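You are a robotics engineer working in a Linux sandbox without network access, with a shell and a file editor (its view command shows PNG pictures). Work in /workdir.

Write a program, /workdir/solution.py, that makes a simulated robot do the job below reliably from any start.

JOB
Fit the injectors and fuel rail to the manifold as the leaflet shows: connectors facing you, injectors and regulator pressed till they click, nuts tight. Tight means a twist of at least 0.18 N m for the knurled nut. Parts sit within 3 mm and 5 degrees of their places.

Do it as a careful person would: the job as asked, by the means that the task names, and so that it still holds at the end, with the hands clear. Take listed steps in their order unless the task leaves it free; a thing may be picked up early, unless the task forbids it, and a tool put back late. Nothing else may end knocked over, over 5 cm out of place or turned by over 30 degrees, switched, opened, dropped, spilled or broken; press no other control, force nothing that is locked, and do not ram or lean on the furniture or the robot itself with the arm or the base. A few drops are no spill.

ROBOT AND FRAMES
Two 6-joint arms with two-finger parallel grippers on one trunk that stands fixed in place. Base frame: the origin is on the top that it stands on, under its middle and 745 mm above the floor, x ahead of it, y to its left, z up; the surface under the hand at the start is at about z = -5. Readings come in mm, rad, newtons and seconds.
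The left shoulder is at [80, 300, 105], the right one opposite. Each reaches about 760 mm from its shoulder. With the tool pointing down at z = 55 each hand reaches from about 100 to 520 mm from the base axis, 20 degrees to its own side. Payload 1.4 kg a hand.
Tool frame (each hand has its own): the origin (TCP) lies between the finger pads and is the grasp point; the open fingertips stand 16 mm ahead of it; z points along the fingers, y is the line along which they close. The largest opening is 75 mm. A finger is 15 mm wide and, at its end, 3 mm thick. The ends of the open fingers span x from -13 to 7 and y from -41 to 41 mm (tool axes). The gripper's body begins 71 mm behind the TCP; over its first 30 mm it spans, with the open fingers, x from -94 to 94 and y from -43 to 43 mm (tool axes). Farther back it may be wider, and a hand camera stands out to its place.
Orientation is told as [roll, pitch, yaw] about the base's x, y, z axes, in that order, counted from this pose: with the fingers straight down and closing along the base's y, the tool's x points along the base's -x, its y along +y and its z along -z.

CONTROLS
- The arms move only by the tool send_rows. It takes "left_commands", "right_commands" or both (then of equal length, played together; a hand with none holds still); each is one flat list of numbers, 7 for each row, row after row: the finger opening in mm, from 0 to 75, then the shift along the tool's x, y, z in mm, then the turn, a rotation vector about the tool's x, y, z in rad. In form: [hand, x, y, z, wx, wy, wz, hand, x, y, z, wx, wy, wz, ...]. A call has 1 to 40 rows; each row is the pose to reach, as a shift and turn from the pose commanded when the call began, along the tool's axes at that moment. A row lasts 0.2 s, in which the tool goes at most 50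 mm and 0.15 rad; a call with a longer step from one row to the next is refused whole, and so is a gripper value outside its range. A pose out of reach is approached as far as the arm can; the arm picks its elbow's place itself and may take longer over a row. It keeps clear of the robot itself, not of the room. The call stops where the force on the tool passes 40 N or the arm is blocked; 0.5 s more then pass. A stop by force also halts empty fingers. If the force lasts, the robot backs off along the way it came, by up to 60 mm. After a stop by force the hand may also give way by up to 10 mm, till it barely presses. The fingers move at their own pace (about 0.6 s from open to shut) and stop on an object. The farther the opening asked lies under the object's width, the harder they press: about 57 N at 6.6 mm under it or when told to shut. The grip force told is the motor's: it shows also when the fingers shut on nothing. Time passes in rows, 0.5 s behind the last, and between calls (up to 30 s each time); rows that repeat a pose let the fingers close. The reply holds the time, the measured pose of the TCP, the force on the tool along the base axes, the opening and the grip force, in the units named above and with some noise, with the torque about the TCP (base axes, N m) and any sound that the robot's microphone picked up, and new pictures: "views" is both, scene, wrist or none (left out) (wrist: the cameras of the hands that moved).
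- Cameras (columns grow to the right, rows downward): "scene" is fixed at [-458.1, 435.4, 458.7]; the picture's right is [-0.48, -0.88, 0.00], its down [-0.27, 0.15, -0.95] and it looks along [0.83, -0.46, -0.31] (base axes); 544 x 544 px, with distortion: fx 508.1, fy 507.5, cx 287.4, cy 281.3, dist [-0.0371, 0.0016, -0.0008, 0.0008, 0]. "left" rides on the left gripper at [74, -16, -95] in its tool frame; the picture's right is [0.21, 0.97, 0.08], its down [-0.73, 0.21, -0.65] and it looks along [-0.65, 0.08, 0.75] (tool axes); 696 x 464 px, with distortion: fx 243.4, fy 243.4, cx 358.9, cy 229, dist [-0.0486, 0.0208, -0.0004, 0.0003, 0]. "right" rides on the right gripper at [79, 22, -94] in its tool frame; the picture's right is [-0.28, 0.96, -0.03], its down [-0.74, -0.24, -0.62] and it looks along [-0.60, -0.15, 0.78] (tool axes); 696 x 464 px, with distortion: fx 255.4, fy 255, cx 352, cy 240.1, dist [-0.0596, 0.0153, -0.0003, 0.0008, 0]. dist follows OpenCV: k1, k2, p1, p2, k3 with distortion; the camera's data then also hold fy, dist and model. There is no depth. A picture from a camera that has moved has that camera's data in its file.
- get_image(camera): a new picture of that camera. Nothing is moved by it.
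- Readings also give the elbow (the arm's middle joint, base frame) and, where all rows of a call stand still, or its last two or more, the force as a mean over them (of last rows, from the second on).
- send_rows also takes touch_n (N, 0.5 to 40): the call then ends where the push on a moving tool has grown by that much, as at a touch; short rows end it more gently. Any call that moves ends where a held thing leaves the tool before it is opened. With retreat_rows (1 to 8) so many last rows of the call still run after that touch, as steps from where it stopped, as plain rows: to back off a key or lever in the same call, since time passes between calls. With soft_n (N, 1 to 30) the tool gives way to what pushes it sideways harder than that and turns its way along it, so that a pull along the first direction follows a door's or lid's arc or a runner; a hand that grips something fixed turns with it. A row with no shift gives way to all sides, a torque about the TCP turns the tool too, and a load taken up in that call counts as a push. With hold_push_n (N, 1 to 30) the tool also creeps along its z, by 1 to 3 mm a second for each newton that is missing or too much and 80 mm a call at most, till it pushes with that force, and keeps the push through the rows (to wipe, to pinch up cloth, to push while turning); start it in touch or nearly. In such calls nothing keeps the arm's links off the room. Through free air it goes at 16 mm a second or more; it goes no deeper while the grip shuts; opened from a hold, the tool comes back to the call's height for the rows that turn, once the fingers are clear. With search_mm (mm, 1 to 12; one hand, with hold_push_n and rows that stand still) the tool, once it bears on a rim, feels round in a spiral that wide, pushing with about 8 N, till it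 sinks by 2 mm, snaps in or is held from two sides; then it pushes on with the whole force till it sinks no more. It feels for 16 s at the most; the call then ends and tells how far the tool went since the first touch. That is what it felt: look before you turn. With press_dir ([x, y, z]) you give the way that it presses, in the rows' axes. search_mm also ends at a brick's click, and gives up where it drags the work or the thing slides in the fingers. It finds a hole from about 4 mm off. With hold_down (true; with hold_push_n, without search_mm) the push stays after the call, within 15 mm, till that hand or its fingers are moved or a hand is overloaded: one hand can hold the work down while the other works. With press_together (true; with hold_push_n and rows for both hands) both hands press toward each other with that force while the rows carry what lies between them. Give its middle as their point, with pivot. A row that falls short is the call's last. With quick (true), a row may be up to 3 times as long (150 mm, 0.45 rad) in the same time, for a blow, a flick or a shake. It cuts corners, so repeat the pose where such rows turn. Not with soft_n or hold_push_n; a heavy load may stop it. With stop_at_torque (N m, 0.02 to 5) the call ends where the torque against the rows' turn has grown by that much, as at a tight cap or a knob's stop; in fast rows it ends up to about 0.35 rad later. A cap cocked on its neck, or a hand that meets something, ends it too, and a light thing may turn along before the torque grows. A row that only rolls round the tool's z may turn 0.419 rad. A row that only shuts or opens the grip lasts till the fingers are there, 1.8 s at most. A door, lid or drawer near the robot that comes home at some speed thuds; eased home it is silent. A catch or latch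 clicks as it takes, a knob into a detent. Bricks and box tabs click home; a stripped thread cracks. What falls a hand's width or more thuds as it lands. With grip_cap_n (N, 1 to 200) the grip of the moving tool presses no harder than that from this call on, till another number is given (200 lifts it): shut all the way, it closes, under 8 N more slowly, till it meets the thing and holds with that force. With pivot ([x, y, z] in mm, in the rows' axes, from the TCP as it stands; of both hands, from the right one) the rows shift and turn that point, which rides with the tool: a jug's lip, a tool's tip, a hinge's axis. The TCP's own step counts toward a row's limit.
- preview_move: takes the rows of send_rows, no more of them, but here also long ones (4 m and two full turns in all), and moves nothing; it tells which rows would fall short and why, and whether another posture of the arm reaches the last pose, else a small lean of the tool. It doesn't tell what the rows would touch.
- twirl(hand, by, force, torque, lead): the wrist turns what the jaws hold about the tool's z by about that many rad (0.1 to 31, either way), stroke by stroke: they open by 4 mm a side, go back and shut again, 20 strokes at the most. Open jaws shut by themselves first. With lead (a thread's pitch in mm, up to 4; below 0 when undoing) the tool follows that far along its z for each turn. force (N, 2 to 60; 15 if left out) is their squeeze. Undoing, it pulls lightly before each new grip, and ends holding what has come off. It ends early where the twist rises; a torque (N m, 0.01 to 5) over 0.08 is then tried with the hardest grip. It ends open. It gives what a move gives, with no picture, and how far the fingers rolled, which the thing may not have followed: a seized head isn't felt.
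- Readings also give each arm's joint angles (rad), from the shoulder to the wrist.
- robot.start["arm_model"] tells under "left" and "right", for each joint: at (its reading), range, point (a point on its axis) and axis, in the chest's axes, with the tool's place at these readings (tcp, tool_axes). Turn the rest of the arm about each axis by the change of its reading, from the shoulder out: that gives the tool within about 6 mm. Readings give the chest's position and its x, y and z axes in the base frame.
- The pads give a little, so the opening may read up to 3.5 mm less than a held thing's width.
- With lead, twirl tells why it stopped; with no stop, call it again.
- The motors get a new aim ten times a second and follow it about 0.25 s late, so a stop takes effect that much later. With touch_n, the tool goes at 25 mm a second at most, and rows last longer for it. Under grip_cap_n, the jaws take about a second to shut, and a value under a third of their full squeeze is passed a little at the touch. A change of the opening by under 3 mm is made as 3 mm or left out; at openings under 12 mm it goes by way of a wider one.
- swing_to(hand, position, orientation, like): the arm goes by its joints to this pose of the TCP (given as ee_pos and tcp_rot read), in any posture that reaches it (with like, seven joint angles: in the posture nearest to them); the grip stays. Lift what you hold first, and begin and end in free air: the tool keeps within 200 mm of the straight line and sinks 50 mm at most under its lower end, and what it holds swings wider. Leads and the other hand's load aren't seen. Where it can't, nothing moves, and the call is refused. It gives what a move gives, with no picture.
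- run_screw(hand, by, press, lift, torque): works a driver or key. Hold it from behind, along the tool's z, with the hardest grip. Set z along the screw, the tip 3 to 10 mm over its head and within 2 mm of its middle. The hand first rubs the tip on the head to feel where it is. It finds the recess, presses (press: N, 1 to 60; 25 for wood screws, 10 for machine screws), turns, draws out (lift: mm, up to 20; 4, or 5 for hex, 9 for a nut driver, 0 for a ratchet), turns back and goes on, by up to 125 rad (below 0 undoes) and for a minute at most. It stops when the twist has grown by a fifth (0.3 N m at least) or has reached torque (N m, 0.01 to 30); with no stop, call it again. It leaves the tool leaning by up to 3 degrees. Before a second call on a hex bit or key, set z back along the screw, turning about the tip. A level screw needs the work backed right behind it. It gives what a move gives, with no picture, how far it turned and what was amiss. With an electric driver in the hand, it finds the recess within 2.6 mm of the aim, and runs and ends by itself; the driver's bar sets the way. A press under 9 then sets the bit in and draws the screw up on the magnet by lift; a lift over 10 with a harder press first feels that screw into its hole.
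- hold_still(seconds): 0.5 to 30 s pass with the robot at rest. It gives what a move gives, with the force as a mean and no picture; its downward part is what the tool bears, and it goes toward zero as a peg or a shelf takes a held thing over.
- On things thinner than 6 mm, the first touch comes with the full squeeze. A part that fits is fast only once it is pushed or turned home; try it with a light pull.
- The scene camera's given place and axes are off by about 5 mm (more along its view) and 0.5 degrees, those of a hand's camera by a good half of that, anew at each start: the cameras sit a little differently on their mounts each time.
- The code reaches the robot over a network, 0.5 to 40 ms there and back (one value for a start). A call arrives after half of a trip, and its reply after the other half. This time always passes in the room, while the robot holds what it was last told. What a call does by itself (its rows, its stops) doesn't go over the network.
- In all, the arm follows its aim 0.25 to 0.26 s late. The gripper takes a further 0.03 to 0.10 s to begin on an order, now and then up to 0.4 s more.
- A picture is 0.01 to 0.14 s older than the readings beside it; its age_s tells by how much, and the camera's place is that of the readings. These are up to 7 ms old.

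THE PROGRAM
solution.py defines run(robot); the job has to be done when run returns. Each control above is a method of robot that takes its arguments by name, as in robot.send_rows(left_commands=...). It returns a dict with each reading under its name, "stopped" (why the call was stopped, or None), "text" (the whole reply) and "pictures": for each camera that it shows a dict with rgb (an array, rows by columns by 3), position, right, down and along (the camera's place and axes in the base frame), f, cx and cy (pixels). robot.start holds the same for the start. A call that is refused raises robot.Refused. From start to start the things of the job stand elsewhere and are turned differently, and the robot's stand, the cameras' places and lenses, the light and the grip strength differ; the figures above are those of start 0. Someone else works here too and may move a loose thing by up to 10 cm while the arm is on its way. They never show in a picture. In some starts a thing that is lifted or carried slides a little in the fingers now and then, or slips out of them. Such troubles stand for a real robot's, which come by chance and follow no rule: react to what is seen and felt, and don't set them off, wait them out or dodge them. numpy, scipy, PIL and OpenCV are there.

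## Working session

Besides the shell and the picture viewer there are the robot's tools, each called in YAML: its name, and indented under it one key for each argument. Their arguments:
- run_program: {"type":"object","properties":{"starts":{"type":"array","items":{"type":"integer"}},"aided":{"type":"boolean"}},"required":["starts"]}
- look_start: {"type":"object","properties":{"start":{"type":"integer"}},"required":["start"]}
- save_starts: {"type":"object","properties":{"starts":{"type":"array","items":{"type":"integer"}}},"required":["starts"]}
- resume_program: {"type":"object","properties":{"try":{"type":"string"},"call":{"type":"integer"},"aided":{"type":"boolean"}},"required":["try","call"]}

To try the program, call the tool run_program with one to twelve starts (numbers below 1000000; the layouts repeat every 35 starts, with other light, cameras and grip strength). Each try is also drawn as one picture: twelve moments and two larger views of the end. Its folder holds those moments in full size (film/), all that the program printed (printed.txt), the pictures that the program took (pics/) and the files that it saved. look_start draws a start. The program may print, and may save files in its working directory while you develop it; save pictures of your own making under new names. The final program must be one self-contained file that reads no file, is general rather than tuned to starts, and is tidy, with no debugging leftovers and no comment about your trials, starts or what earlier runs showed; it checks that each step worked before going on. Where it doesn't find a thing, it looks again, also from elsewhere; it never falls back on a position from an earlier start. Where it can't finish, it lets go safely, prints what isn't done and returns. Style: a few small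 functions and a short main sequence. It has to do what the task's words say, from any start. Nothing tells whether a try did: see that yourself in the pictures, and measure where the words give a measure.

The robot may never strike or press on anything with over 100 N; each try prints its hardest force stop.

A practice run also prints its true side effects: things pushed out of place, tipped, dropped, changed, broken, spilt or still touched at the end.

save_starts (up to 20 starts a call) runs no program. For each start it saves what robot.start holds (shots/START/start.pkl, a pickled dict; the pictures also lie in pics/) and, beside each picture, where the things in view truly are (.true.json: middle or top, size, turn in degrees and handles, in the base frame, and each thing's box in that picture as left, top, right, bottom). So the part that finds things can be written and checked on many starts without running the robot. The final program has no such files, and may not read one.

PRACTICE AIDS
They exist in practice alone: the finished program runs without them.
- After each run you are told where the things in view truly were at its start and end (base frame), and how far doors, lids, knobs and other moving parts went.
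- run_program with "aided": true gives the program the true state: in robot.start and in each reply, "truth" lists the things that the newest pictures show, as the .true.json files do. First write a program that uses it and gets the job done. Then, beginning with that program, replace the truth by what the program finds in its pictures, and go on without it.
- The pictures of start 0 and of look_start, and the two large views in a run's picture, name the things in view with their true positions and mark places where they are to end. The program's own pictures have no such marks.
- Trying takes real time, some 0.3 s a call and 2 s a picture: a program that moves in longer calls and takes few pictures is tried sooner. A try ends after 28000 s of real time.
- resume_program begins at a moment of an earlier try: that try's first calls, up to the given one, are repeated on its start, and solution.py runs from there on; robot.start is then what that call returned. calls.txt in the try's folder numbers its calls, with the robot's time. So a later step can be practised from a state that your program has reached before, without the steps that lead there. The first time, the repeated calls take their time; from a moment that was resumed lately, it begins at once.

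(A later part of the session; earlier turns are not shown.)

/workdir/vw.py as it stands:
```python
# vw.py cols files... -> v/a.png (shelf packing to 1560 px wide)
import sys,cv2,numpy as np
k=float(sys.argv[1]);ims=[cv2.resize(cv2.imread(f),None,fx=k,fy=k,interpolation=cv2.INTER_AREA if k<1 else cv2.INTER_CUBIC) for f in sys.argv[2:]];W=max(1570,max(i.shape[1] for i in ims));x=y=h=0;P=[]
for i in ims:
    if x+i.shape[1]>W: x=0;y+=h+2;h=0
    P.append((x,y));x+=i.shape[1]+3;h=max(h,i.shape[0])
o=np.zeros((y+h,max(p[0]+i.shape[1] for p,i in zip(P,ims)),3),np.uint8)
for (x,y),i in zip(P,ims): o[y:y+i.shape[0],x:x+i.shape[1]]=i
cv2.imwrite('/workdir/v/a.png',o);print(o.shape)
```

```bash
cd /workdir; cat src/h_find.py; cat src/f_models.py
```

```text
# ---------------------------------------------------------------- finding things

def bench_grid(z, step=2.0, near=None):
    """Points at height z over the whole bench, or round one place."""
    x, y = ((44, 740), (-640, 640)) if near is None else near[:2, None] + [-190, 191]
    return np.stack(np.meshgrid(np.arange(*x, step), np.arange(*y, step), [z], indexing="ij"), -1)[:, :, 0]


def plan_view(pictures, layer, points, steep=3):
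    """The mean of a layer of the pictures at the points; views from close above count most."""
    total, weights = 0, 1e-9
    for picture in pictures:
        away = norm(points - picture.eye)
        weight = picture.read(picture.unhidden, points) * np.maximum((picture.eye[2] - points[..., 2]) / away, 0.05) ** steep * (250 / away) ** 2
        total, weights = total + weight * picture.read(layer(picture), points), weights + weight
    return (total / (weights + 0.01)).astype(np.float32)


def summits(values, points, count, apart=5):
    """The points at which the values have their highest local maxima."""
    tops = np.argwhere(values >= cv2.dilate(values, np.ones((2 * apart + 1,) * 2)))
    tops = tops[np.argsort(-values[tuple(tops.T)])[:count]]
    return points[tuple(tops.T)]


def best_views(pictures, t, points, count, screens=()):
    """The pictures that show most of the points (in t's frame) from nearest."""
    points, merits = apply(t, points), []
    for picture in pictures:
        shown = picture.shows(points)
        for screen in screens:
            shown &= ~screen.hides(picture.eye, points)
        merits.append((shown / np.maximum(norm(points - picture.eye), 150)).sum())
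    return [pictures[k] for k in np.argsort(merits)[::-1][:count] if merits[k] > 0]


def holes(pictures, z, count):
    """The places at height z that look most like dark holes in something light."""
    grid = bench_grid(z)
    light = plan_view(pictures, lambda picture: picture.lab[..., 0].copy(), grid)
    depth = cv2.GaussianBlur(cv2.morphologyEx(light, cv2.MORPH_CLOSE, np.ones((1, 9))), (0, 0), 0.8)
    depth = np.minimum(depth, cv2.GaussianBlur(cv2.morphologyEx(light, cv2.MORPH_CLOSE, np.ones((9, 1))), (0, 0), 0.8))
    return summits(depth - cv2.GaussianBlur(light, (0, 0), 0.8), grid, count)


def facing(left, right, z):
    """An upright pose midway between two points, with y toward the first."""
    y = unit(left - right)
    return pose([*(left + right)[:2] / 2, z], np.c_[np.cross(y, Z), y, Z])


def find_manifold(pictures):
    """The manifold's pose and the scale of all parts."""
    spots, guesses = holes(pictures, BLOCK_HEIGHT - 2, 40), []
    for left, right in itertools.permutations(spots, 2):
        for i, j in itertools.combinations(range(4), 2):
            scale = norm(left - right) / (PORTS[i][1] - PORTS[j][1])
            if abs(scale - 1) < 0.13 and unit(left - right)[1] > 0.3:
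                t = facing(left, right, scale * BLOCK_HEIGHT) @ pose([0, -scale * (PORTS[i][1] + PORTS[j][1]) / 2, 0])
                miss = norm(apply(t, np.c_[PORTS, [0] * 4] * scale)[:, None, :2] - spots[:, :2]).min(1)
                guesses.append((np.minimum(miss, 6).sum(), t, scale))
    found = []
    for _, t, scale in sorted(guesses, key=lambda guess: guess[0]):
        if len(found) < 25 and all(abs(t - other).max() > 5 and support < 0.39 for other, support, _ in found):
            views = best_views(pictures, t, np.c_[PORTS, [0] * 4], 8)
            twists = np.c_[leeway(t, [2, 2, 1.5], [0.002, 0.002, 0.015]), [0, 0, 0, 0, 0, 0, 0.015]]
            t, support, growth = fit(MANIFOLD.moved(scale=scale), t, views, twists, tries=40)
            found.append((t, support, scale * growth))
    return max(found, key=lambda one: one[1], default=(None, 0, 1))


def balance_colours(arms, pictures, manifold, scale):
    """Sets each camera's gains so that the block's top looks grey."""
    spots = apply(manifold, scale * np.array([[x, y, 0] for x in (-15, 5, 33) for y in (-140, -100, -55, 0, 55, 100, 140)]))
    for arm in arms:
        seen = [p.read(p.rgb, spots[p.shows(spots) & (unit(p.eye - spots)[:, 2] > 0.5)].reshape(1, -1, 3))[0]
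                for p in pictures if p.arm is arm and (p.shows(spots) & (unit(p.eye - spots)[:, 2] > 0.5)).any()]
        grey = np.median(np.vstack(seen), axis=0)
        arm.gains = (grey.mean() / grey).astype(np.float32)


def robust_fit(terms, values, scales):
    """Linear coefficients that heed the values less the farther they lie off, and how much each was heeded."""
    trust = np.ones(len(values))
    for scale in np.geomspace(*scales, 20):
        coefficients = np.linalg.lstsq(terms * trust[:, None], values * trust, rcond=None)[0]
        trust = 1 / (1 + ((values - terms @ coefficients) / scale) ** 2)
    return coefficients, trust


def find_leaflet(points, manifold):
    """The easel behind the manifold, from the points seen on its face."""
    frame = pose(manifold[:3, 3] * [1, 1, 0], manifold[:3, :3])
    points = apply(inverse(frame), points)
    points = points[(abs(points - [260, 0, 190]) < [160, 450, 140]).all(1)]
    if len(points) < 40:
        return Shape()
    face, trust = robust_fit(np.c_[points[:, 1:], np.ones(len(points))], points[:, 0], (30, 2))
    sides = np.percentile(points[trust > 0.5, 1], [0.3, 99.7]) + [-28, 28]
    return hull(*[[face @ [y, z, 1] + behind, y, z] for y in sides for z, behind in ((0, -6), (0, 215), (295, -6), (295, 40))]).moved(frame)


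def find_neighbours(pictures):
    """Walls a little beyond the bench's sides, where other things stand."""
    def blueness(picture):
        rgb = np.log(cv2.blur(picture.rgb * picture.arm.gains, (5, 5)) + 8)
        return rgb[..., 2] - rgb[..., 0]

    grid = bench_grid(0, 6.0)[15:]
    blue = plan_view(pictures, blueness, grid)
    bench = cv2.morphologyEx(np.uint8(blue > 0.45 * np.median(blue[:30, 40:-40])), cv2.MORPH_OPEN, np.ones((5, 5)))
    rows, walls = bench.any(1), Shape()
    for side in (-1, 1):
        ends = np.where(bench, side * grid[..., 1], 0).max(1)[rows]
        (slope, y), _ = robust_fit(np.c_[grid[rows, 0, 0], np.ones(len(ends))], ends, (60, 6))
        walls += hull(*[[x, side * (slope * x + y + out), z] for x in (140, 900) for out in (12, 400) for z in (0, 295)])
    return walls


def ramp(values, low, high):
    return np.clip((values - low) / (high - low), 0, 1)


@functools.lru_cache(maxsize=100)
def tint_layer(picture, tint):
    """How well each pixel has the tint, on a logarithmic scale."""
    rgb = cv2.GaussianBlur(picture.rgb * picture.arm.gains / 255, (0, 0), 0.8)
    light, red, yellow = cv2.split(cv2.cvtColor(np.minimum(rgb, 1), cv2.COLOR_RGB2Lab))
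    blue = (rgb[..., 2] - rgb[..., 0]) / (rgb[..., 2] + rgb[..., 0] + 0.04)
    if tint == "green":
        share = ramp(-red, 10, 18) * ramp(yellow, -2, 6) * ramp(yellow - red, 16, 28)
    elif tint == "plain":
        share = ramp(blue, 0.15, 0.08)
    elif tint == "dark":
        share = ramp(rgb[..., 2] / np.median(rgb[..., 2][picture.unhidden > 0]), 0.9, 0.6) * (0.4 + 0.6 * ramp(blue, 0.2, 0.12))
    else:
        share = ramp(yellow + red / 2, 4, 14) * ramp(red, -18, -10)
        share = np.maximum(share, ramp(picture.lab[..., 0], 85, 95)) if tint == "brass" else share
    return np.uint8(100 * np.log1p(11.5 * share) + 0.5)


def tint_at(pictures, tint, points, steep=0):
    """From 0 to 1: whether all the pictures show the tint at the points."""
    return np.expm1(plan_view(pictures, lambda picture: tint_layer(picture, tint), points, steep) / 100) / 11.5


class Kind:
    """A kind of thing: its shape, the tint of some of its solids, and the ways in which it rests on the bench."""

    def __init__(self, name, count, shape, tint, support, tilts, tinted=slice(None), round_=False, lookalikes=()):
        self.name, self.count, self.shape, self.tint, self.support, self.round = name, count, shape, tint, support, round_
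        self.skin, self.lookalikes = shape.skin(2.5), lookalikes
        self.radius = norm(self.skin - (self.skin.min(0) + self.skin.max(0)) / 2).max()
        self.coloured = Shape(shape.solids[tinted])
        spots = np.random.default_rng(0).uniform(self.skin.min(0) - 8, self.skin.max(0) + 8, (4000, 3))
        depth = self.coloured.distance(spots)
        self.inside, self.outside = spots[depth < -1][:40], spots[(depth > 3) & (depth < 7)][:40]
        self.middle, self.outmost = spots[depth < 0].mean(0), spots[np.argsort(norm(spots[:, :2]) * (depth < -1.5))[-12:]]
        self.girth = norm((self.inside - self.middle)[:, :2]).mean()
        self.rests = self.resting(tilts)

    def resting(self, tilts):
        """Poses in which the thing, turned by each rotation vector, touches the bench."""
        return [pose([0, 0, -(self.skin @ axes[2]).min()], axes) for axes in spin(np.reshape(tilts, (-1, 3)))]

    def leeway(self, t, shift, tumbled):
        """Twists by which a resting or tumbled thing may be off a guess."""
        swing, middle = min(0.06, 1.6 / self.radius) * shift, apply(t, [self.middle])[0]
        twists = leeway(t, [shift, shift, shift if tumbled else 1], [swing if tumbled else 0.015] * 2 + [swing], middle)
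        return np.c_[twists, leeway(t, 0, [0, 0, 0.08 * shift], axes=t[:3, :3])] if self.name == "injector" else twists

    def likeness(self, poses, pictures):
        """How well the tint fills the thing at each pose, less how far it spills over."""
        share = tint_at(pictures, self.tint, apply(poses, np.vstack([self.inside, self.outside])))
        return share[:, :len(self.inside)].mean(1) - 0.8 * share[:, len(self.inside):].mean(1)


def make_kinds(scale):
    upright, lying = [0, 0, 0], [np.pi / 2, 0, 0]
    stands = [Kind(name, 1, box(-np.array(size) * scale / 2, np.array(size) * scale / 2), "warm", 0.6, [upright, lying])
              for name, size in STAND_SIZES.items()]
    kinds = [Kind("rail", 1, RAIL.moved(scale=scale), None, 0.42, [upright, [0, -np.pi / 2, 0], [-0.2, 2.48, 0], [-3.09, 0, 0]]),
             Kind("seal", 4, SEAL.moved(scale=scale), "green", 0.6, upright, round_=True),
             *stands,
             Kind("injector", 4, INJECTOR.moved(scale=scale), "warm", 0.42, [lying, np.negative(lying)], slice(2, None),
                  lookalikes=pose(axes=about(Z, np.radians(np.arange(20, 360, 20))))),
             Kind("regulator", 1, REGULATOR.moved(scale=scale), "brass", 0.33, [1.82, 0, 0], slice(1, None), round_=True),
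             Kind("nut", 2, NUT.moved(scale=scale), "brass", 0.58, upright, slice(1), round_=True,
                  lookalikes=[pose(15 * scale * Z, DOWN)]),
             Kind("spacer", 2, SPACER.moved(scale=scale), "dark", 0.45, upright, round_=True)]
    return {kind.name: kind for kind in kinds}


def guess_poses(kind, spot, pictures, tumbled, rng):
    """A few different poses near a spot that suit the tints in the pictures."""
    poses = pose(axes=about(Z, rng.uniform(-np.pi, np.pi, 900))) @ np.array(kind.rests)[rng.integers(len(kind.rests), size=900)]
    free = np.array([1, 1, 0, 0, 0, 1.0])
    if tumbled:
        standing = about(Z, rng.uniform(-np.pi, np.pi, 150))
        poses, free = pose(axes=np.vstack([Rotation.random(2500, random_state=rng).as_matrix(), standing, DOWN @ standing])), np.ones(6)
    middles = poses @ pose(kind.middle)
    middles[:, :3, 3] += (spot + rng.normal(size=(len(poses), 3)) * (1 + kind.radius / 10) - middles[:, :3, 3]) * free[:3]
    likeness, chosen = kind.likeness(middles @ pose(-kind.middle), pictures), []
    for k in np.argsort(-likeness)[:600 if kind.round else 200]:
        turns = [middles[k, :3, :3].T @ other[:3, :3] for other in chosen]
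        if len(chosen) < (12 if tumbled or kind.round else 5) and all(turn[2, 2] < 0.92 if kind.round else np.trace(turn) < 2.7 for turn in turns):
            chosen.append(middles[k])
    middles = np.array(chosen)
    for size in (1, 0.7, 0.5, 0.3):
        twists = rng.normal(size=(50, len(middles), 6)) * np.repeat([4, 0 if kind.round else min(0.25, 6 / kind.radius)], 3) * free * size
        twists[0] = 0
        tried = nudge(middles, twists)
        likeness = kind.likeness((tried @ pose(-kind.middle)).reshape(-1, 4, 4), pictures).reshape(50, -1)
        middles = tried[likeness.argmax(0), np.arange(len(middles))]
    return (middles @ pose(-kind.middle))[likeness.max(0) > max(0.7 * likeness.max(), 0.3)]


def tinted_spots(kind, pictures, solid, tumbled, near):
    """Places outside the known things where the kind's tint stands out, the likeliest first."""
    levels = {tuple(np.percentile(apply(rest, kind.inside)[:, 2], [20, 50, 80]).round()) for rest in kind.rests}
    spots, size = [], kind.radius / 2 if tumbled else kind.girth
    for heights in [(z - 6, z + 6) for z in range(10, 115, 13)] if tumbled else levels:
        grid = bench_grid(np.mean(heights), 4.0, near)
        share = np.prod([tint_at(pictures, kind.tint, grid * [1, 1, 0] + z * Z, steep=2) for z in heights], axis=0)
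        gaps = solid.gap(grid, kind.radius + 9)
        share = np.float32(share ** (1 / len(heights)) * (gaps > 5))
        share = cv2.GaussianBlur(share, (0, 0), size / 7) - 0.6 * cv2.GaussianBlur(share, (0, 0), size / 2.5)
        if tumbled and heights[0] > 10:
            share *= 0.6 * np.sqrt(ramp(np.minimum(gaps, grid[..., 2]), kind.radius + 9, 13))
        spots += list(summits(share, np.dstack([grid, share]), 40, 3))
    spots.sort(key=lambda spot: -spot[3])
    return [spot[:3] for k, spot in enumerate(spots)
            if spot[3] > max(0.04, 0.2 * spots[0][3]) and all(norm(spot - other) > 9 for other in spots[:k])]


def merit(kind, t, support, pictures):
    """About 1 for a true sighting, and under 0.6 for a false one."""
    return support / kind.support * (min(1, kind.likeness(t[None], pictures)[0] / 0.55) if kind.tint else 1)


def room_under(kind, t, solid):
    """How far a thing at a pose is from touching the bench or the solid; negative where it lies in them."""
    points = apply(t, kind.skin)
    return min(points[:, 2].min(), solid.gap(points, 10).min())


def right_way_round(kind, t, support, pictures, screens, tumbled):
    """Of a fitted pose and those that look much like it, the best. Returns its merit and the pose."""
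    fits = [(t, 1.06 * support)] + [fit(kind.shape, t @ other, pictures, kind.leeway(t @ other, 2, tumbled), screens, 24, 8)[:2]
                                    for other in kind.lookalikes]
    if len(fits) > 1:
        spots, solid, errors = apply(t @ kind.lookalikes, kind.outmost).reshape(-1, 3), sum(screens, Shape()), []
        for picture in pictures:
            shown = picture.shows(spots) & ~solid.hides(picture.eye, spots)
            covered = [kind.coloured.moved(t).hides(picture.eye, 2 * spots - picture.eye) for t, _ in fits]
            errors.append((abs(tint_at([picture], kind.tint, spots[None]) - covered) * shown).mean(1))
        marks = [support - 0.12 * ramp(room_under(kind, t, solid), -2, -5) for t, support in fits]
        t, support = fits[np.argmax(marks - 0.7 * np.mean(errors, axis=0))]
    return merit(kind, t, support, pictures), t


def sighting(kind, spot, pictures, screens, tumbled, rng):
    """The merit and the pose of the best fit near a spot that neither floats nor lies in or behind something else."""
    solid, fits = sum(screens, Shape()), [(0, None, 0)]
    for _ in range(3):
        for t in guess_poses(kind, spot, pictures, tumbled, rng):
            t, support, _ = fit(kind.shape, t, pictures, kind.leeway(t, 2.5, tumbled), screens, 24, 6)
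            if -5 < room_under(kind, t, solid) < 5 and len(best_views(pictures, t, [kind.middle], 2, screens)) == 2:
                fits.append((merit(kind, t, support, pictures), t, support))
        worth, t, support = max(fits, key=lambda one: one[0])
        if not 0.3 < worth < 0.9:
            break
        spot = apply(t, [kind.middle])[0]
    if worth > 0.45:
        worth, t = right_way_round(kind, t, support, pictures, screens, tumbled)
        singly = [fit(kind.shape, t, [picture], leeway(t, 1.2, 0), screens, 16, 5)[1] for picture in pictures]
        log('     joint', kind.name, apply(t, [kind.middle])[0].round(), '%.2f %.2f' % (worth, merit(kind, t, np.median(singly), pictures)))  # DBG
        worth = max(worth, 0.8 * merit(kind, t, np.median(singly), pictures))
    return worth, t


def sightings(kind, pictures, screens, known, least, tumbled, near):
    """Poses of the things of a kind, beyond the known ones, that have the least merit."""
    found, rng, tried = [], np.random.default_rng(int(100 * least)), 0
    for spot in tinted_spots(kind, pictures, sum(screens, Shape()), tumbled, near):
        twins = sum((kind.shape.moved(t) for t in known + found), Shape())
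        if len(known + found) == kind.count or tried == (12 if tumbled else 20):
            break
        views = [p for p in pictures if not (tumbled and twins.hides(p.eye, 3 * spot[None] - 2 * p.eye)[0])]
        views = best_views(views, pose(spot), 12 * circle(4), 7, screens)
        if twins.gap(spot, 6) > 5 and len(views) > 1:
            worth, t = sighting(kind, spot, views, screens + [twins], tumbled, rng)
            found, tried = found + [t] * int(worth > least), tried + 1
    return found


def find_rail(kind, pictures, scale, screens):
    """The pose of the standing rail, by the holes in its lugs, and its support."""
    spots, found = holes(pictures, 10.5 * scale, 40), [(None, 0)]
    for left, right in itertools.permutations(spots, 2):
        if abs(norm(left - right) - 152 * scale) < 4:
            t = facing(left, right, 0) @ pose([-26 * scale, 0, 0])
            views = best_views(pictures, t, np.c_[PORTS, [30] * 4], 6, screens)
            t, support, _ = fit(kind.shape, t, views, leeway(t, [2, 2, 2], [0.01, 0.04, 0.015]), screens, tries=24)
            found.append((t, support * (room_under(kind, t, screens[0]) > -6)))
    return max(found, key=lambda one: one[1])


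def find_toppled_rail(kind, pictures, scale, screens):
    """The pose of the rail, lying in any way, by the longest straight streak on the bench, and its support."""
    grid, patch, streaks, found = bench_grid(14), bench_grid(0, near=np.zeros(3)) / scale, [], []
    plain = np.float32(tint_at(pictures, "plain", grid, 2) * (sum(screens, Shape()).gap(grid, 6) > 5))
    for way in circle(360)[:180]:
        across, along = abs(patch @ np.cross(Z, way)), abs(patch @ way)
        match = cv2.filter2D(plain, -1, 1.6 * (along < 156) * (across < 9) - 0.6 * (along < 175) * (across < 20))
        streaks.append((match.max(), grid.reshape(-1, 3)[match.argmax()], way))
    _, spot, way = max(streaks, key=lambda streak: streak[0])
    for end, rest in itertools.product((way, -way), kind.rests):
        t = facing(spot + end, spot - end, 0) @ shifted(rest, apply(rest, [[0, -12 * scale, 22]])[0] * [-1, -1, 0])
        views = best_views(pictures, t, np.c_[PORTS, [23] * 4], 6, screens)
        for shift in 4, 1.5:
            twists = leeway(t, shift, [0.012, 0.03 * shift, 0.012], apply(t, [kind.middle])[0], t[:3, :3])
            t, support, _ = fit(kind.shape, t, views, twists, screens, 120, 6 + 2 * shift)
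        found.append((t, support))
    return max(found, key=lambda one: one[1])


# The gripper in its tool frame: the finger on the +y side when shut, and the body.
FINGER = (hull([7, 0, 16], [-5, 0, 16], [7, 3, 16], [-5, 3, 16], [7, 0, -66], [7, 27, -66], [-60, 0, -46],
               [-60, 13, -46], [-60, 0, -66], [-60, 19, -66])
          + hull([-60, 0, -46], [-60, 13, -46], [-96, 0, -61], [-96, 14, -61], [-96, 0, -73], [-96, 14, -73],
                 [7, 0, -73], [7, 27, -73], [7, 0, -66], [7, 27, -66]))
PALM = (box([-94, -43, -92], [0, 43, -66]) + rod(30, -195, -92, (-44, 0)) + box([-96, -16, -118], [-70, 16, -92]))

TRUNK = sum([box([8, y - 114, 0], [100, y + 114, 24]) + rod(46, 0, 150, (64, y)) for y in (-300, 300)],
            rod(58, 0, 70) + rod(28, 0, 150) + rod(40, 150, 900))


@functools.lru_cache(maxsize=None)
def fingers(opening):
    finger = FINGER.moved(pose([0, opening / 2, 0]))
    return finger + finger.moved(np.diag([1.0, -1, 1, 1]))


# The parts at their usual size. Each stands on its origin as it will in the end, with x away from the robot.
PORTS, STUDS = [(0, 114), (0, 38), (0, -38), (0, -114)], [(26, 76), (26, -76)]
BLOCK_HEIGHT, STUD_TOP, RAIL_HEIGHT, SOCKET = 41.5, 96.8, 63.8, (0, -152)
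ALONG_X = pose(axes=about(Y, np.pi / 2))
MANIFOLD = sum(
    [rod(15.4, 0, 4, at) + ring(10.4, 4, at) + rod(16, 42, 80, (16, at[1]), rims=(0, 0)).moved(ALONG_X) for at in PORTS]
    + [rod(9.9, 0, 4, at) + rod(3.8, 4, 75.3, at, rims=(0, 0)) + rod(3.9, 75.3, STUD_TOP, at) for at in STUDS]
    + [rod(6.2, -33, -29, (x, y), rims=(0, 1)) for x in (-39.3, 106.5) for y in (-159, 159)]
    + [box([-51, -170, -BLOCK_HEIGHT], [116, 170, -33], 8), beam(74, 110, -143, 143, -33, 2, 11)],
    box([-24, -150, -33], [42, 150, 0]))
SEAL = rod(10, 0, 9.6) + ring(5.2, 9.6)
SPACER = rod(9.4, 0, 65.5) + ring(5.2, 65.5)
NUT = rod(12.8, 4, 15) + ring(4.5, 15) + rod(9, 0, 4) + ring(4.5, 0)
INJECTOR = (rod(4.8, 0, 18.5) + rod(9.5, 18.5, 37) + rod(10, 37, 63.4) + rod(10, 63.4, 68.8, top=6, rims=(0, 0))
            + rod(6, 68.8, 84, rims=(0, 0)) + ring(6, 78.5) + ring(6, 80.8) + rod(6, 84, 87.7, top=4.4, rims=(0, 1))
            + box([-23.6, -7.7, 46.4], [-6, 7.7, 58.4], 2.5) + Shape(creases=box([-23.8, -5.8, 48.1], [-20, 5.8, 56], 2.5).creases))
REGULATOR = (rod(5, 0, 11.7, rims=(1, 0)) + rod(5, 11.7, 15.6, top=18) + rod(18, 15.6, 25, rims=(0, 1)) + rod(20, 25, 29)
             + rod(15.7, 29, 45) + rod(15.7, 45, 48, top=7, rims=(0, 0)) + rod(2.5, 48, 58.4))
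RAIL = sum(
    [rod(10.5, 0, 13.8, at) for at in PORTS]
    + [box([9, y - 14.2, 6], [40, y + 14.2, 10.5], 3) + ring(4.6, 10.5, (x, y)) for x, y in STUDS]
    + [rod(12, 32.3, 46.5, SOCKET) + ring(6.4, 46.5, SOCKET), line([-6, 139, 31.3], [6, 139, 31.3]),
       rod(3.5, 140, 162).moved(pose([0, 0, 23.4], about(X, -np.pi / 2)))],
    beam(-8.8, 8.8, -168.5, 140, 14.5, 32.3, 1.8))
STAND_SIZES = {"injector stand": (170, 40, 28), "regulator stand": (60, 60, 20)}
```

```bash
cd /workdir; python3 z3.py runs/037_start14/s/0286_state.pkl 374,-359; python3 z3.py runs/037_start16/s/0257_state.pkl 333,113; ls runs/037_start16/s | grep state | head -20 | tr '\n' ' '
```

```text
seal [ 369.11 -360.92    8.58]
left 38
  -4.4 0 [-150.   112.5] [0.6 0.4] own 60 [('man', -4), ('leaf', 10)] [1.12 1.3  0.56 0.21 1.56 0.23]
  -4.4 1 [-150.   112.5] [0.6 0.4] own 60 [('man', -4), ('leaf', 10)] [1.12 1.3  0.56 0.21 1.56 0.23]
  -4.5 1 [-157.5  112.5] [0.9  0.85] own 60 [('man', -5), ('rail', 9)] [ 1.13  1.18  0.9  -0.14  1.6   0.24]
  -4.7 3 [-172.5  120. ] [0.87 0.95] own 60 [('man', -5), ('rail', 8)] [ 1.16  1.19  1.13 -0.64  1.71  0.1 ]
  -5.2 2 [-172.5  120. ] [0.86 0.95] own 60 [('man', -5), ('rail', 9)] [ 1.16  1.19  1.14 -0.64  1.71  0.1 ]
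right 401
  10.0 0 [-112.5  120. ] [0.83 0.67] own 60 [('man', 10), ('leaf', 10)] [-0.09  0.17  2.07  0.71  1.94  0.87]
  10.0 0 [-112.5  127.5] [0.87 0.8 ] own 60 [('man', 10), ('leaf', 10)] [-0.14  0.08  2.18  0.58  1.85  0.84]
  10.0 0 [-112.5  135. ] [0.76 0.87] own 60 [('man', 10), ('leaf', 10)] [-0.19 -0.01  2.3   0.44  1.75  0.82]
  10.0 0 [-112.5  142.5] [0.65 0.76] own 60 [('man', 10), ('leaf', 10)] [-0.26 -0.08  2.4   0.31  1.63  0.8 ]
  10.0 0 [-105.  105.] [0.45 0.31] own 60 [('man', 10), ('leaf', 10)] [-0.06  0.45  1.73  1.08  1.99  0.93]
seal [330.4  110.99   8.92]
left 500
  10.0 0 [-150.   60.] [0.46 0.46] own 60 [('man', 10), ('leaf', 10)] [1.04 0.33 2.12 0.75 2.65 1.52]
  10.0 0 [-150.    67.5] [0.46 0.46] own 60 [('man', 10), ('leaf', 10)] [1.04 0.42 1.99 0.91 2.65 1.53]
  10.0 0 [-142.5   52.5] [0.59 0.59] own 60 [('man', 10), ('leaf', 10)] [0.97 0.18 2.23 0.57 2.51 1.42]
  10.0 0 [-142.5   60. ] [0.58 0.58] own 60 [('man', 10), ('leaf', 10)] [0.98 0.28 2.1  0.74 2.52 1.43]
  10.0 0 [-142.5   67.5] [0.58 0.47] own 60 [('man', 10), ('leaf', 10)] [0.98 0.39 1.97 0.91 2.53 1.45]
right 187
  10.0 0 [-150.   60.] [0.87 0.93] own 60 [('man', 10), ('leaf', 10)] [ 1.13  0.4   2.19 -0.45  2.06  0.4 ]
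  10.0 0 [-150.    67.5] [0.81 0.87] own 60 [('man', 10), ('leaf', 10)] [ 1.09  0.39  2.24 -0.52  1.97  0.48]
  10.0 0 [-142.5   52.5] [0.97 0.97] own 60 [('man', 10), ('leaf', 10)] [ 1.14  0.43  2.   -0.11  2.09  0.38]
  10.0 0 [-142.5   60. ] [0.99 1.06] own 60 [('man', 10), ('leaf', 10)] [ 1.1   0.4   2.07 -0.2   1.98  0.44]
  10.0 0 [-142.5   67.5] [0.92 0.99] own 60 [('man', 10), ('leaf', 10)] [ 1.05  0.37  2.13 -0.29  1.88  0.5 ]
0072_state.pkl 0102_state.pkl 0153_state.pkl 0169_state.pkl 0188_state.pkl 0206_state.pkl 0226_state.pkl 0257_state.pkl 0284_state.pkl 0300_state.pkl 0320_state.pkl 0365_state.pkl 0381_state.pkl 0407_state.pkl 0482_state.pkl 0498_state.pkl 0518_state.pkl 0540_state.pkl 0561_state.pkl 0587_state.pkl 
```

```bash
cd /workdir; N=14 W=330 ./lg 037_start17 'stock|plan|refit seal 0.[0-3]|manifold'; echo; N=12 W=330 ./lg 037_start15 'stock|plan|manifold'; ls runs/037_start17/s | grep refit.jpg | head -20 | tr '\n' ' '
```

```text
72 93 manifold 0.5092952698902157 0.9818365508659201
72 93 stock rail[122. -166. 20.] seal[616. 219. 3.] seal[275. 264. 4.] seal[356. 121. 5.] injector stand[479. 176. 14.] regulator stand[173. -336. 9.] injector[273. 23. 10.] injector[371. 201. 9.] injector[540. 308. 10.] injector[101. 75. 9.] regulator[262. -103. 19.] nut[113. -461. 8.] nut[314. -439. 8.] spacer[270. -388. 30.] 
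170 263 stock rail[122. -166. 20.] seal[616. 219. 3.] seal[275. 264. 4.] seal[356. 121. 5.] injector stand[479. 176. 14.] regulator stand[173. -336. 9.] injector[273. 23. 10.] injector[371. 201. 9.] injector[540. 308. 10.] injector[101. 75. 9.] regulator[262. -103. 19.] nut[113. -461. 8.] nut[314. -439. 8.] spacer[270. -388. 30.
170 263 plan seal [356.27 121.07 4.62] direct 1.43 right hold 0 pitch 7 [383.87 -24.48 41.77]
207 344 plan seal [275.13 263.84 3.97] direct 2.36 left hold 0 pitch 7 [370.7 -97.93 41.61]
263 438 plan seal [615.78 219.35 3.31] relay 0.82 left hold 0 pitch -30 [161.92 4.17 0. ]
269 463 refit seal 0.03 -0.01 [0.36 -1.33 -0.1 0. 0.03 -0.01]
294 495 stock rail[122. -166. 20.] seal[371. -98. 46.] seal[384. -25. 46.] injector stand[479. 176. 14.] regulator stand[173. -336. 9.] injector[273. 23. 10.] injector[371. 201. 9.] injector[540. 308. 10.] injector[101. 75. 9.] regulator[262. -103. 19.] nut[113. -461. 8.] nut[314. -439. 8.] spacer[270. -388. 30.] spacer[362. -36
392 656 stock rail[122. -166. 20.] seal[371. -98. 46.] seal[384. -25. 46.] injector stand[479. 176. 14.] regulator stand[173. -336. 9.] injector[273. 23. 10.] injector[371. 201. 9.] injector[540. 308. 10.] injector[101. 75. 9.] regulator[262. -103. 19.] nut[113. -461. 8.] nut[314. -439. 8.] spacer[270. -388. 30.] spacer[362. -36
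392 656 plan seal [615.15 219.33 5.31] relay 0.84 left hold 0 pitch 22 [195.86 -0.11 0. ]
398 698 refit seal 0.05 -0.00 [-1.85 -3. 0.14 0.08 -0.04 0.14]
423 721 stock rail[122. -166. 20.] seal[371. -98. 46.] seal[384. -25. 46.] injector stand[479. 176. 14.] regulator stand[173. -336. 9.] injector[273. 23. 10.] injector[371. 201. 9.] injector[540. 308. 10.] injector[101. 75. 9.] regulator[262. -103. 19.] nut[113. -461. 8.] nut[314. -439. 8.] spacer[270. -388. 30.] spacer[362. -36
423 721 plan seal [617.34 220.46 2.1 ] relay 0.82 left hold 0 pitch -30 [171.91 -18.33 0. ]
427 743 refit seal 0.22 0.11 [0.97 6.33 -1.01 0.09 0.97 -0.26]

72 93 manifold 0.5122467891897452 0.971672191209742
72 93 stock rail[234. -53. 21.] seal[377. -445. 5.] seal[251. 133. 5.] seal[322. 220. 4.] injector stand[412. 120. 14.] regulator stand[303. -398. 10.] injector[281. 337. 9.] injector[311. -7. 10.] injector[536. 264. 11.] regulator[307. -483. 20.] nut[194. -236. 9.] nut[432. 310. 8.] spacer[434. -403. 31.] spacer[218. -431. 31.]
72 93 plan seal [251.36 133.42 4.92] direct 0.44 left hold 0 pitch 0 [378.04 -31.99 41.06]
126 205 plan seal [322.47 219.66 4.33] direct 2.56 left hold 0 pitch 15 [382.11 -105.73 41. ]
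169 259 stock rail[234. -53. 21.] seal[377. -445. 5.] seal[378. -32. 46.] injector stand[412. 120. 14.] regulator stand[303. -398. 10.] injector[281. 337. 9.] injector[311. -7. 10.] injector[536. 264. 11.] regulator[307. -483. 20.] nut[194. -236. 9.] nut[432. 310. 8.] spacer[434. -403. 31.] spacer[218. -431. 31.] injector[423. -
169 259 plan seal [322.66 219.83 4.3 ] direct 2.53 left hold 0 pitch 15 [382.11 -105.73 41. ]
210 318 plan seal [377.07 -444.62 4.52] direct 0.40 right hold 0 pitch 0 [386.18 -179.46 40.94]
261 407 plan seal [564.48 258.67 4.27] relay 0.69 left hold 0 pitch -15 [150.49 37.05 0. ]
293 471 stock rail[234. -53. 21.] seal[386. -179. 45.] seal[378. -32. 46.] injector stand[412. 120. 14.] regulator stand[303. -398. 10.] injector[281. 337. 9.] injector[311. -7. 10.] injector[536. 264. 11.] regulator[307. -483. 20.] nut[194. -236. 9.] nut[432. 310. 8.] spacer[434. -403. 31.] spacer[218. -431. 31.] injector[423. 
293 471 plan seal [565.87 258.56 4.94] relay 0.28 left hold 0 pitch -15 [155.97 -9.07 0. ]
322 531 stock rail[234. -53. 21.] seal[386. -179. 45.] seal[378. -32. 46.] injector stand[412. 120. 14.] regulator stand[303. -398. 10.] injector[281. 337. 9.] injector[311. -7. 10.] injector[536. 264. 11.] regulator[307. -483. 20.] nut[194. -236. 9.] nut[432. 310. 8.] spacer[434. -403. 31.] spacer[218. -431. 31.] injector[423. 
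322 531 plan seal [566.1 258.59 4.16] relay 0.41 left hold 0 pitch -15 [155.21 -11.24 0. ]
0174_refit.jpg 0207_refit.jpg 0213_refit.jpg 0246_refit.jpg 0263_refit.jpg 0269_refit.jpg 0398_refit.jpg 0427_refit.jpg 0456_refit.jpg 0585_refit.jpg 0614_refit.jpg 0643_refit.jpg 0672_refit.jpg 0801_refit.jpg 0930_refit.jpg 0959_refit.jpg 1098_refit.jpg 1127_refit.jpg 1156_refit.jpg 1185_refit.jpg 
```

```bash
cd /workdir; ls runs/037_start17 runs/037_start17/film; cat dbg.py | head -80
```

```text
runs/037_start17:
calls.txt
film
film.png
log.pkl
out.txt
pics
printed.txt
s
solution.py
truth.pkl

runs/037_start17/film:
00_0s.png
01_47s.png
02_124s.png
03_253s.png
04_433s.png
05_686s.png
06_1010s.png
07_1248s.png
08_1537s.png
09_2134s.png
10_2631s.png
11_3031s.png

import pickle,time,os,base64,zlib,traceback
OUT=open('out.txt','w');CALLS=[0,0.0];T0=time.time();NS=[0];os.makedirs('s',exist_ok=True)
import collections
def log(*a): print('%d %.0f'%tuple(CALLS),*a,file=OUT,flush=True)
np.set_printoptions(suppress=True,linewidth=200,precision=2)
def slim(r): return {k:v for k,v in r.items() if k!='pictures'}
def pack(p,tag='',**kw): return dict(tag=tag,hand=p.arm.name,errors=p.arm.errors.copy(),foot=p.arm.foot,told_mount=p.arm.told_mount,gains=getattr(p.arm,'gains',None),jpg=cv2.imencode('.jpg',p.rgb,[1,97,cv2.IMWRITE_JPEG_SAMPLING_FACTOR,cv2.IMWRITE_JPEG_SAMPLING_FACTOR_444])[1],**{k:v for k,v in p.__dict__.items() if k in('opening','lens','distortion','motors','lag','pose','tool','joints')},**kw)
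LOG=[]
def keep(p,tag,**kw): LOG.append(pack(p,tag,**kw));return p
def dump(robot,**kw): pickle.dump((slim(robot.start),LOG,kw),open('log.pkl','wb'))
def vcrop(p,c,size,out=330,up=Z,gain=1.):
    z=unit(c-p.eye);x=unit(np.cross(z,up));y=np.cross(z,x);g=np.linspace(-size/2,size/2,out);U,V=np.meshgrid(g,g)
    uv=p.project(c+U[...,None]*x+V[...,None]*y).astype(np.float32);im=cv2.remap(p.rgb[...,::-1],uv[...,0],uv[...,1],cv2.INTER_CUBIC)
    if gain!=1: im=(255*(im/255.)**(1/gain)).astype(np.uint8)
    def f(P):
        d=np.asarray(P,float)-p.eye;d=d*(norm(c-p.eye)/(d@z))[...,None];return (np.stack([d@x,d@y],-1)/size+.5)*(out-1)
    return im,f
def snap(tag,kind,t,pictures,screens=()):
    ims=[];c=apply(t,[(kind.skin.min(0)+kind.skin.max(0))/2])[0]
    for p in pictures[:4]:
        im,f=vcrop(p,c,2*kind.radius+40,520 if kind.name=='rail' else 260,up=Z+.01*X,gain=1.2)
        for u in f(outline(kind.shape,t,p,screens)[0]): cv2.circle(im,tuple((np.clip(u,-999,999)*16).astype(int)),10,(255,0,255),-1,cv2.LINE_AA,4)
        cv2.putText(im,'%d %s %s'%(CALLS[0],tag,p.arm.name[0]),(3,14),0,.5,(0,255,255),1,cv2.LINE_AA);ims.append(im)
    if ims: cv2.imwrite('s/%04d_%s.jpg'%(CALLS[0],tag),np.hstack(ims))
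    if KEEP: pickle.dump((kind.name,t,[pack(p) for p in pictures]),open('s/%04d_%s.pkl'%(CALLS[0],tag),'wb'))
KEEP=True
STD=('stops so','t:','left_','right_','chest ','left joints','right joints')
class Spy:
    def __init__(s,robot): s.r=robot;s.start=robot.start;s.Refused=robot.Refused;s.truth=[]
    def __getattr__(s,n):
        f=getattr(s.r,n)
        def g(**k):
            try: r=f(**k)
            except s.Refused as e: log('!! refused',n,e);raise
            CALLS[0]+=1;CALLS[1]=r.get('t',CALLS[1]);s.truth=r.get('truth') or s.truth
            x=[l for l in r['text'].split('\n') if l and not l.startswith(STD)]
            if (x or r.get('stopped')) and n!='get_image': log('!!',n,r.get('stopped'),' | '.join(x)[:400])
            return r
        return g
def save_state(b,tag=''):
    S=dict(call=CALLS[0],manifold=b.manifold,scale=b.scale,fixed=[f.solids for f in b.fixed[1:3]],things=[(t.kind.name,{k:v for k,v in t.__dict__.items() if k!='kind'}) for t in b.things],
           arms=[dict({k:v for k,v in a.__dict__.items() if k not in('robot','reply','part')},part=b.things.index(a.part) if a.part else None,reply={k:v for k,v in a.reply.items() if k.startswith(('left_','right_'))}) for a in b.arms])
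    pickle.dump(S,open('s/%04d_state.pkl'%CALLS[0],'wb'));log('== state',tag,'cpu %.0f real %.0f'%(time.process_time(),time.time()-T0))
def load_state(S,robot):
    b=Bench.__new__(Bench);b.manifold,b.scale=S['manifold'],S['scale'];b.kinds=make_kinds(b.scale);b.block=MANIFOLD.moved(scale=b.scale)
    b.fixed=[b.block.moved(b.manifold),*map(Shape,S['fixed']),TRUNK];b.things=[];b.arms=[];b.latest=None;CALLS[0]=S['call']
    for n,d in S['things']: t=Thing(b.kinds[n],d['pose']);t.__dict__.update(d);b.things.append(t)
    for d in S['arms']:
        a=Arm.__new__(Arm);a.shunned=[];a.__dict__.update(d);a.robot=robot;a.part=None if d['part'] is None else b.things[d['part']];b.arms.append(a)
        if robot: a.hear(robot.start)
    return b
def tr(robot,name,near=None):
    L=[t for t in robot.truth if name in t['name']]
    if near is not None: L=sorted(L,key=lambda t:norm(np.array(t['centre'])-near))[:1]
    return [(t['centre'],'tilt',t['tilt'],'yaw',t['yaw'],t['foot_top_z']) for t in L]
def shot(b,tag,c,size=70,arms=None):
    ims=[vcrop(a.look(),c,size,260,up=Z+.01*X,gain=1.2)[0] for a in arms or b.arms];cv2.putText(ims[0],'%d %s'%(CALLS[0],tag),(3,14),0,.5,(0,255,255),1,cv2.LINE_AA);cv2.imwrite('s/%04d_%s.jpg'%(CALLS[0],tag),np.hstack(ims))
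ROBOT=[None]
def begin(robot):
    ROBOT[0]=robot
    if STATE: return load_state(STATE,robot)
    arms=[Arm(robot,n) for n in('left','right')]
    for S in STATES:
        if all(abs(d['told_mount']-a.told_mount).max()<.6 for d,a in zip(S['arms'],arms)):
            for a in arms: a.glide([a.aim-[0,.25,0,0,0,0]],opening=0);a.recall_aim();a.glide([PARK])
            n=CALLS[0];b=load_state(S,robot);CALLS[0]=n
            for a in b.arms: a.hear(arms[1].reply)
            return b
    b=Bench(arms);save_state(b,'survey');dump(robot);LOG.clear();return b
def true(thing,arm=None):
    c=apply(arm.tool@arm.grip,[thing.kind.middle])[0] if arm and arm.part else thing.middle
    return tr(ROBOT[0],dict(injector='orange',rail='fuel',regulator='pressure').get(thing.kind.name,thing.kind.name),c) if ROBOT[0] else ''
```

```bash
cd /workdir; python3 vw.py 4 runs/037_start17/s/{0269,0398,0427,0456}_refit.jpg runs/037_start15/s/{0267,0297,0326,0355}_refit.jpg; A=263 N=8 W=200 ./lg 037_start17 'travel|settle|refit'; A=261 N=6 W=200 ./lg 037_start15 'travel|settle|refit'
```

```text
(8334, 1040, 3)
263 438 refit seal 0.67 1.02 [-0.03 0.16 -1.23 1.41 0.6 0. ]
264 453 travel right 1 [-0.26 -0.59 1.9 1.32 1.62 0.01]
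266 457 travel left 2 [0.19 0.97 0.74 0.99 1.82 0.48]
269 463 refit seal 0.03 -0.01 [0.36 -1.33 -0.1 0. 0.03 -0.01]
270 464 travel left 2 [-0.14 0.78 1.06 1.02 1.14 1.62]
274 470 travel left 1 [-0.06 0.78 1.02 0.75 1.31 1.81]
277 473 travel left 2 [0.12 0.76 1.07 0.95 1.81 -2.02]
280 482 travel left 1 [0.3 0.67 1.25 1.22 2.18 -1.99]
261 407 refit seal 0.71 1.19 [-0.07 0.19 -1.08 0.41 1. -0. ]
262 420 travel right 2 [-0.34 -0.6 1.88 1.3 1.56 0.02]
264 424 travel left 2 [0.08 1. 0.66 1.25 1.56 -0. ]
267 429 refit seal 0.51 0.14 [2.7 3.13 0.75 0.07 -0.04 0.06]
268 430 travel left 2 [-0.15 0.57 1.46 0.86 1.09 1.93]
272 436 travel left 2 [-0.2 0.86 1.01 0.81 1.29 1.91]
```

View /workdir/v/a.png

```text
read_image /workdir/v/a.png failed: ret.returncode=1, ret.stderr=b'convert: the picture is 1040x8334 pixels; each side may be at most 4096\n'
```

```bash
cd /workdir; cat vw.py; python3 vw.py 1 runs/037_start17/s/{0269,0398,0427,0456}_refit.jpg runs/037_start15/s/{0267,0297,0326,0355}_refit.jpg
```

```text
# vw.py cols files... -> v/a.png (shelf packing to 1560 px wide)
import sys,cv2,numpy as np
k=float(sys.argv[1]);ims=[cv2.resize(cv2.imread(f),None,fx=k,fy=k,interpolation=cv2.INTER_AREA if k<1 else cv2.INTER_CUBIC) for f in sys.argv[2:]];W=max(1570,max(i.shape[1] for i in ims));x=y=h=0;P=[]
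for i in ims:
    if x+i.shape[1]>W: x=0;y+=h+2;h=0
    P.append((x,y));x+=i.shape[1]+3;h=max(h,i.shape[0])
o=np.zeros((y+h,max(p[0]+i.shape[1] for p,i in zip(P,ims)),3),np.uint8)
for (x,y),i in zip(P,ims): o[y:y+i.shape[0],x:x+i.shape[1]]=i
cv2.imwrite('/workdir/v/a.png',o);print(o.shape)
(522, 1312, 3)
```

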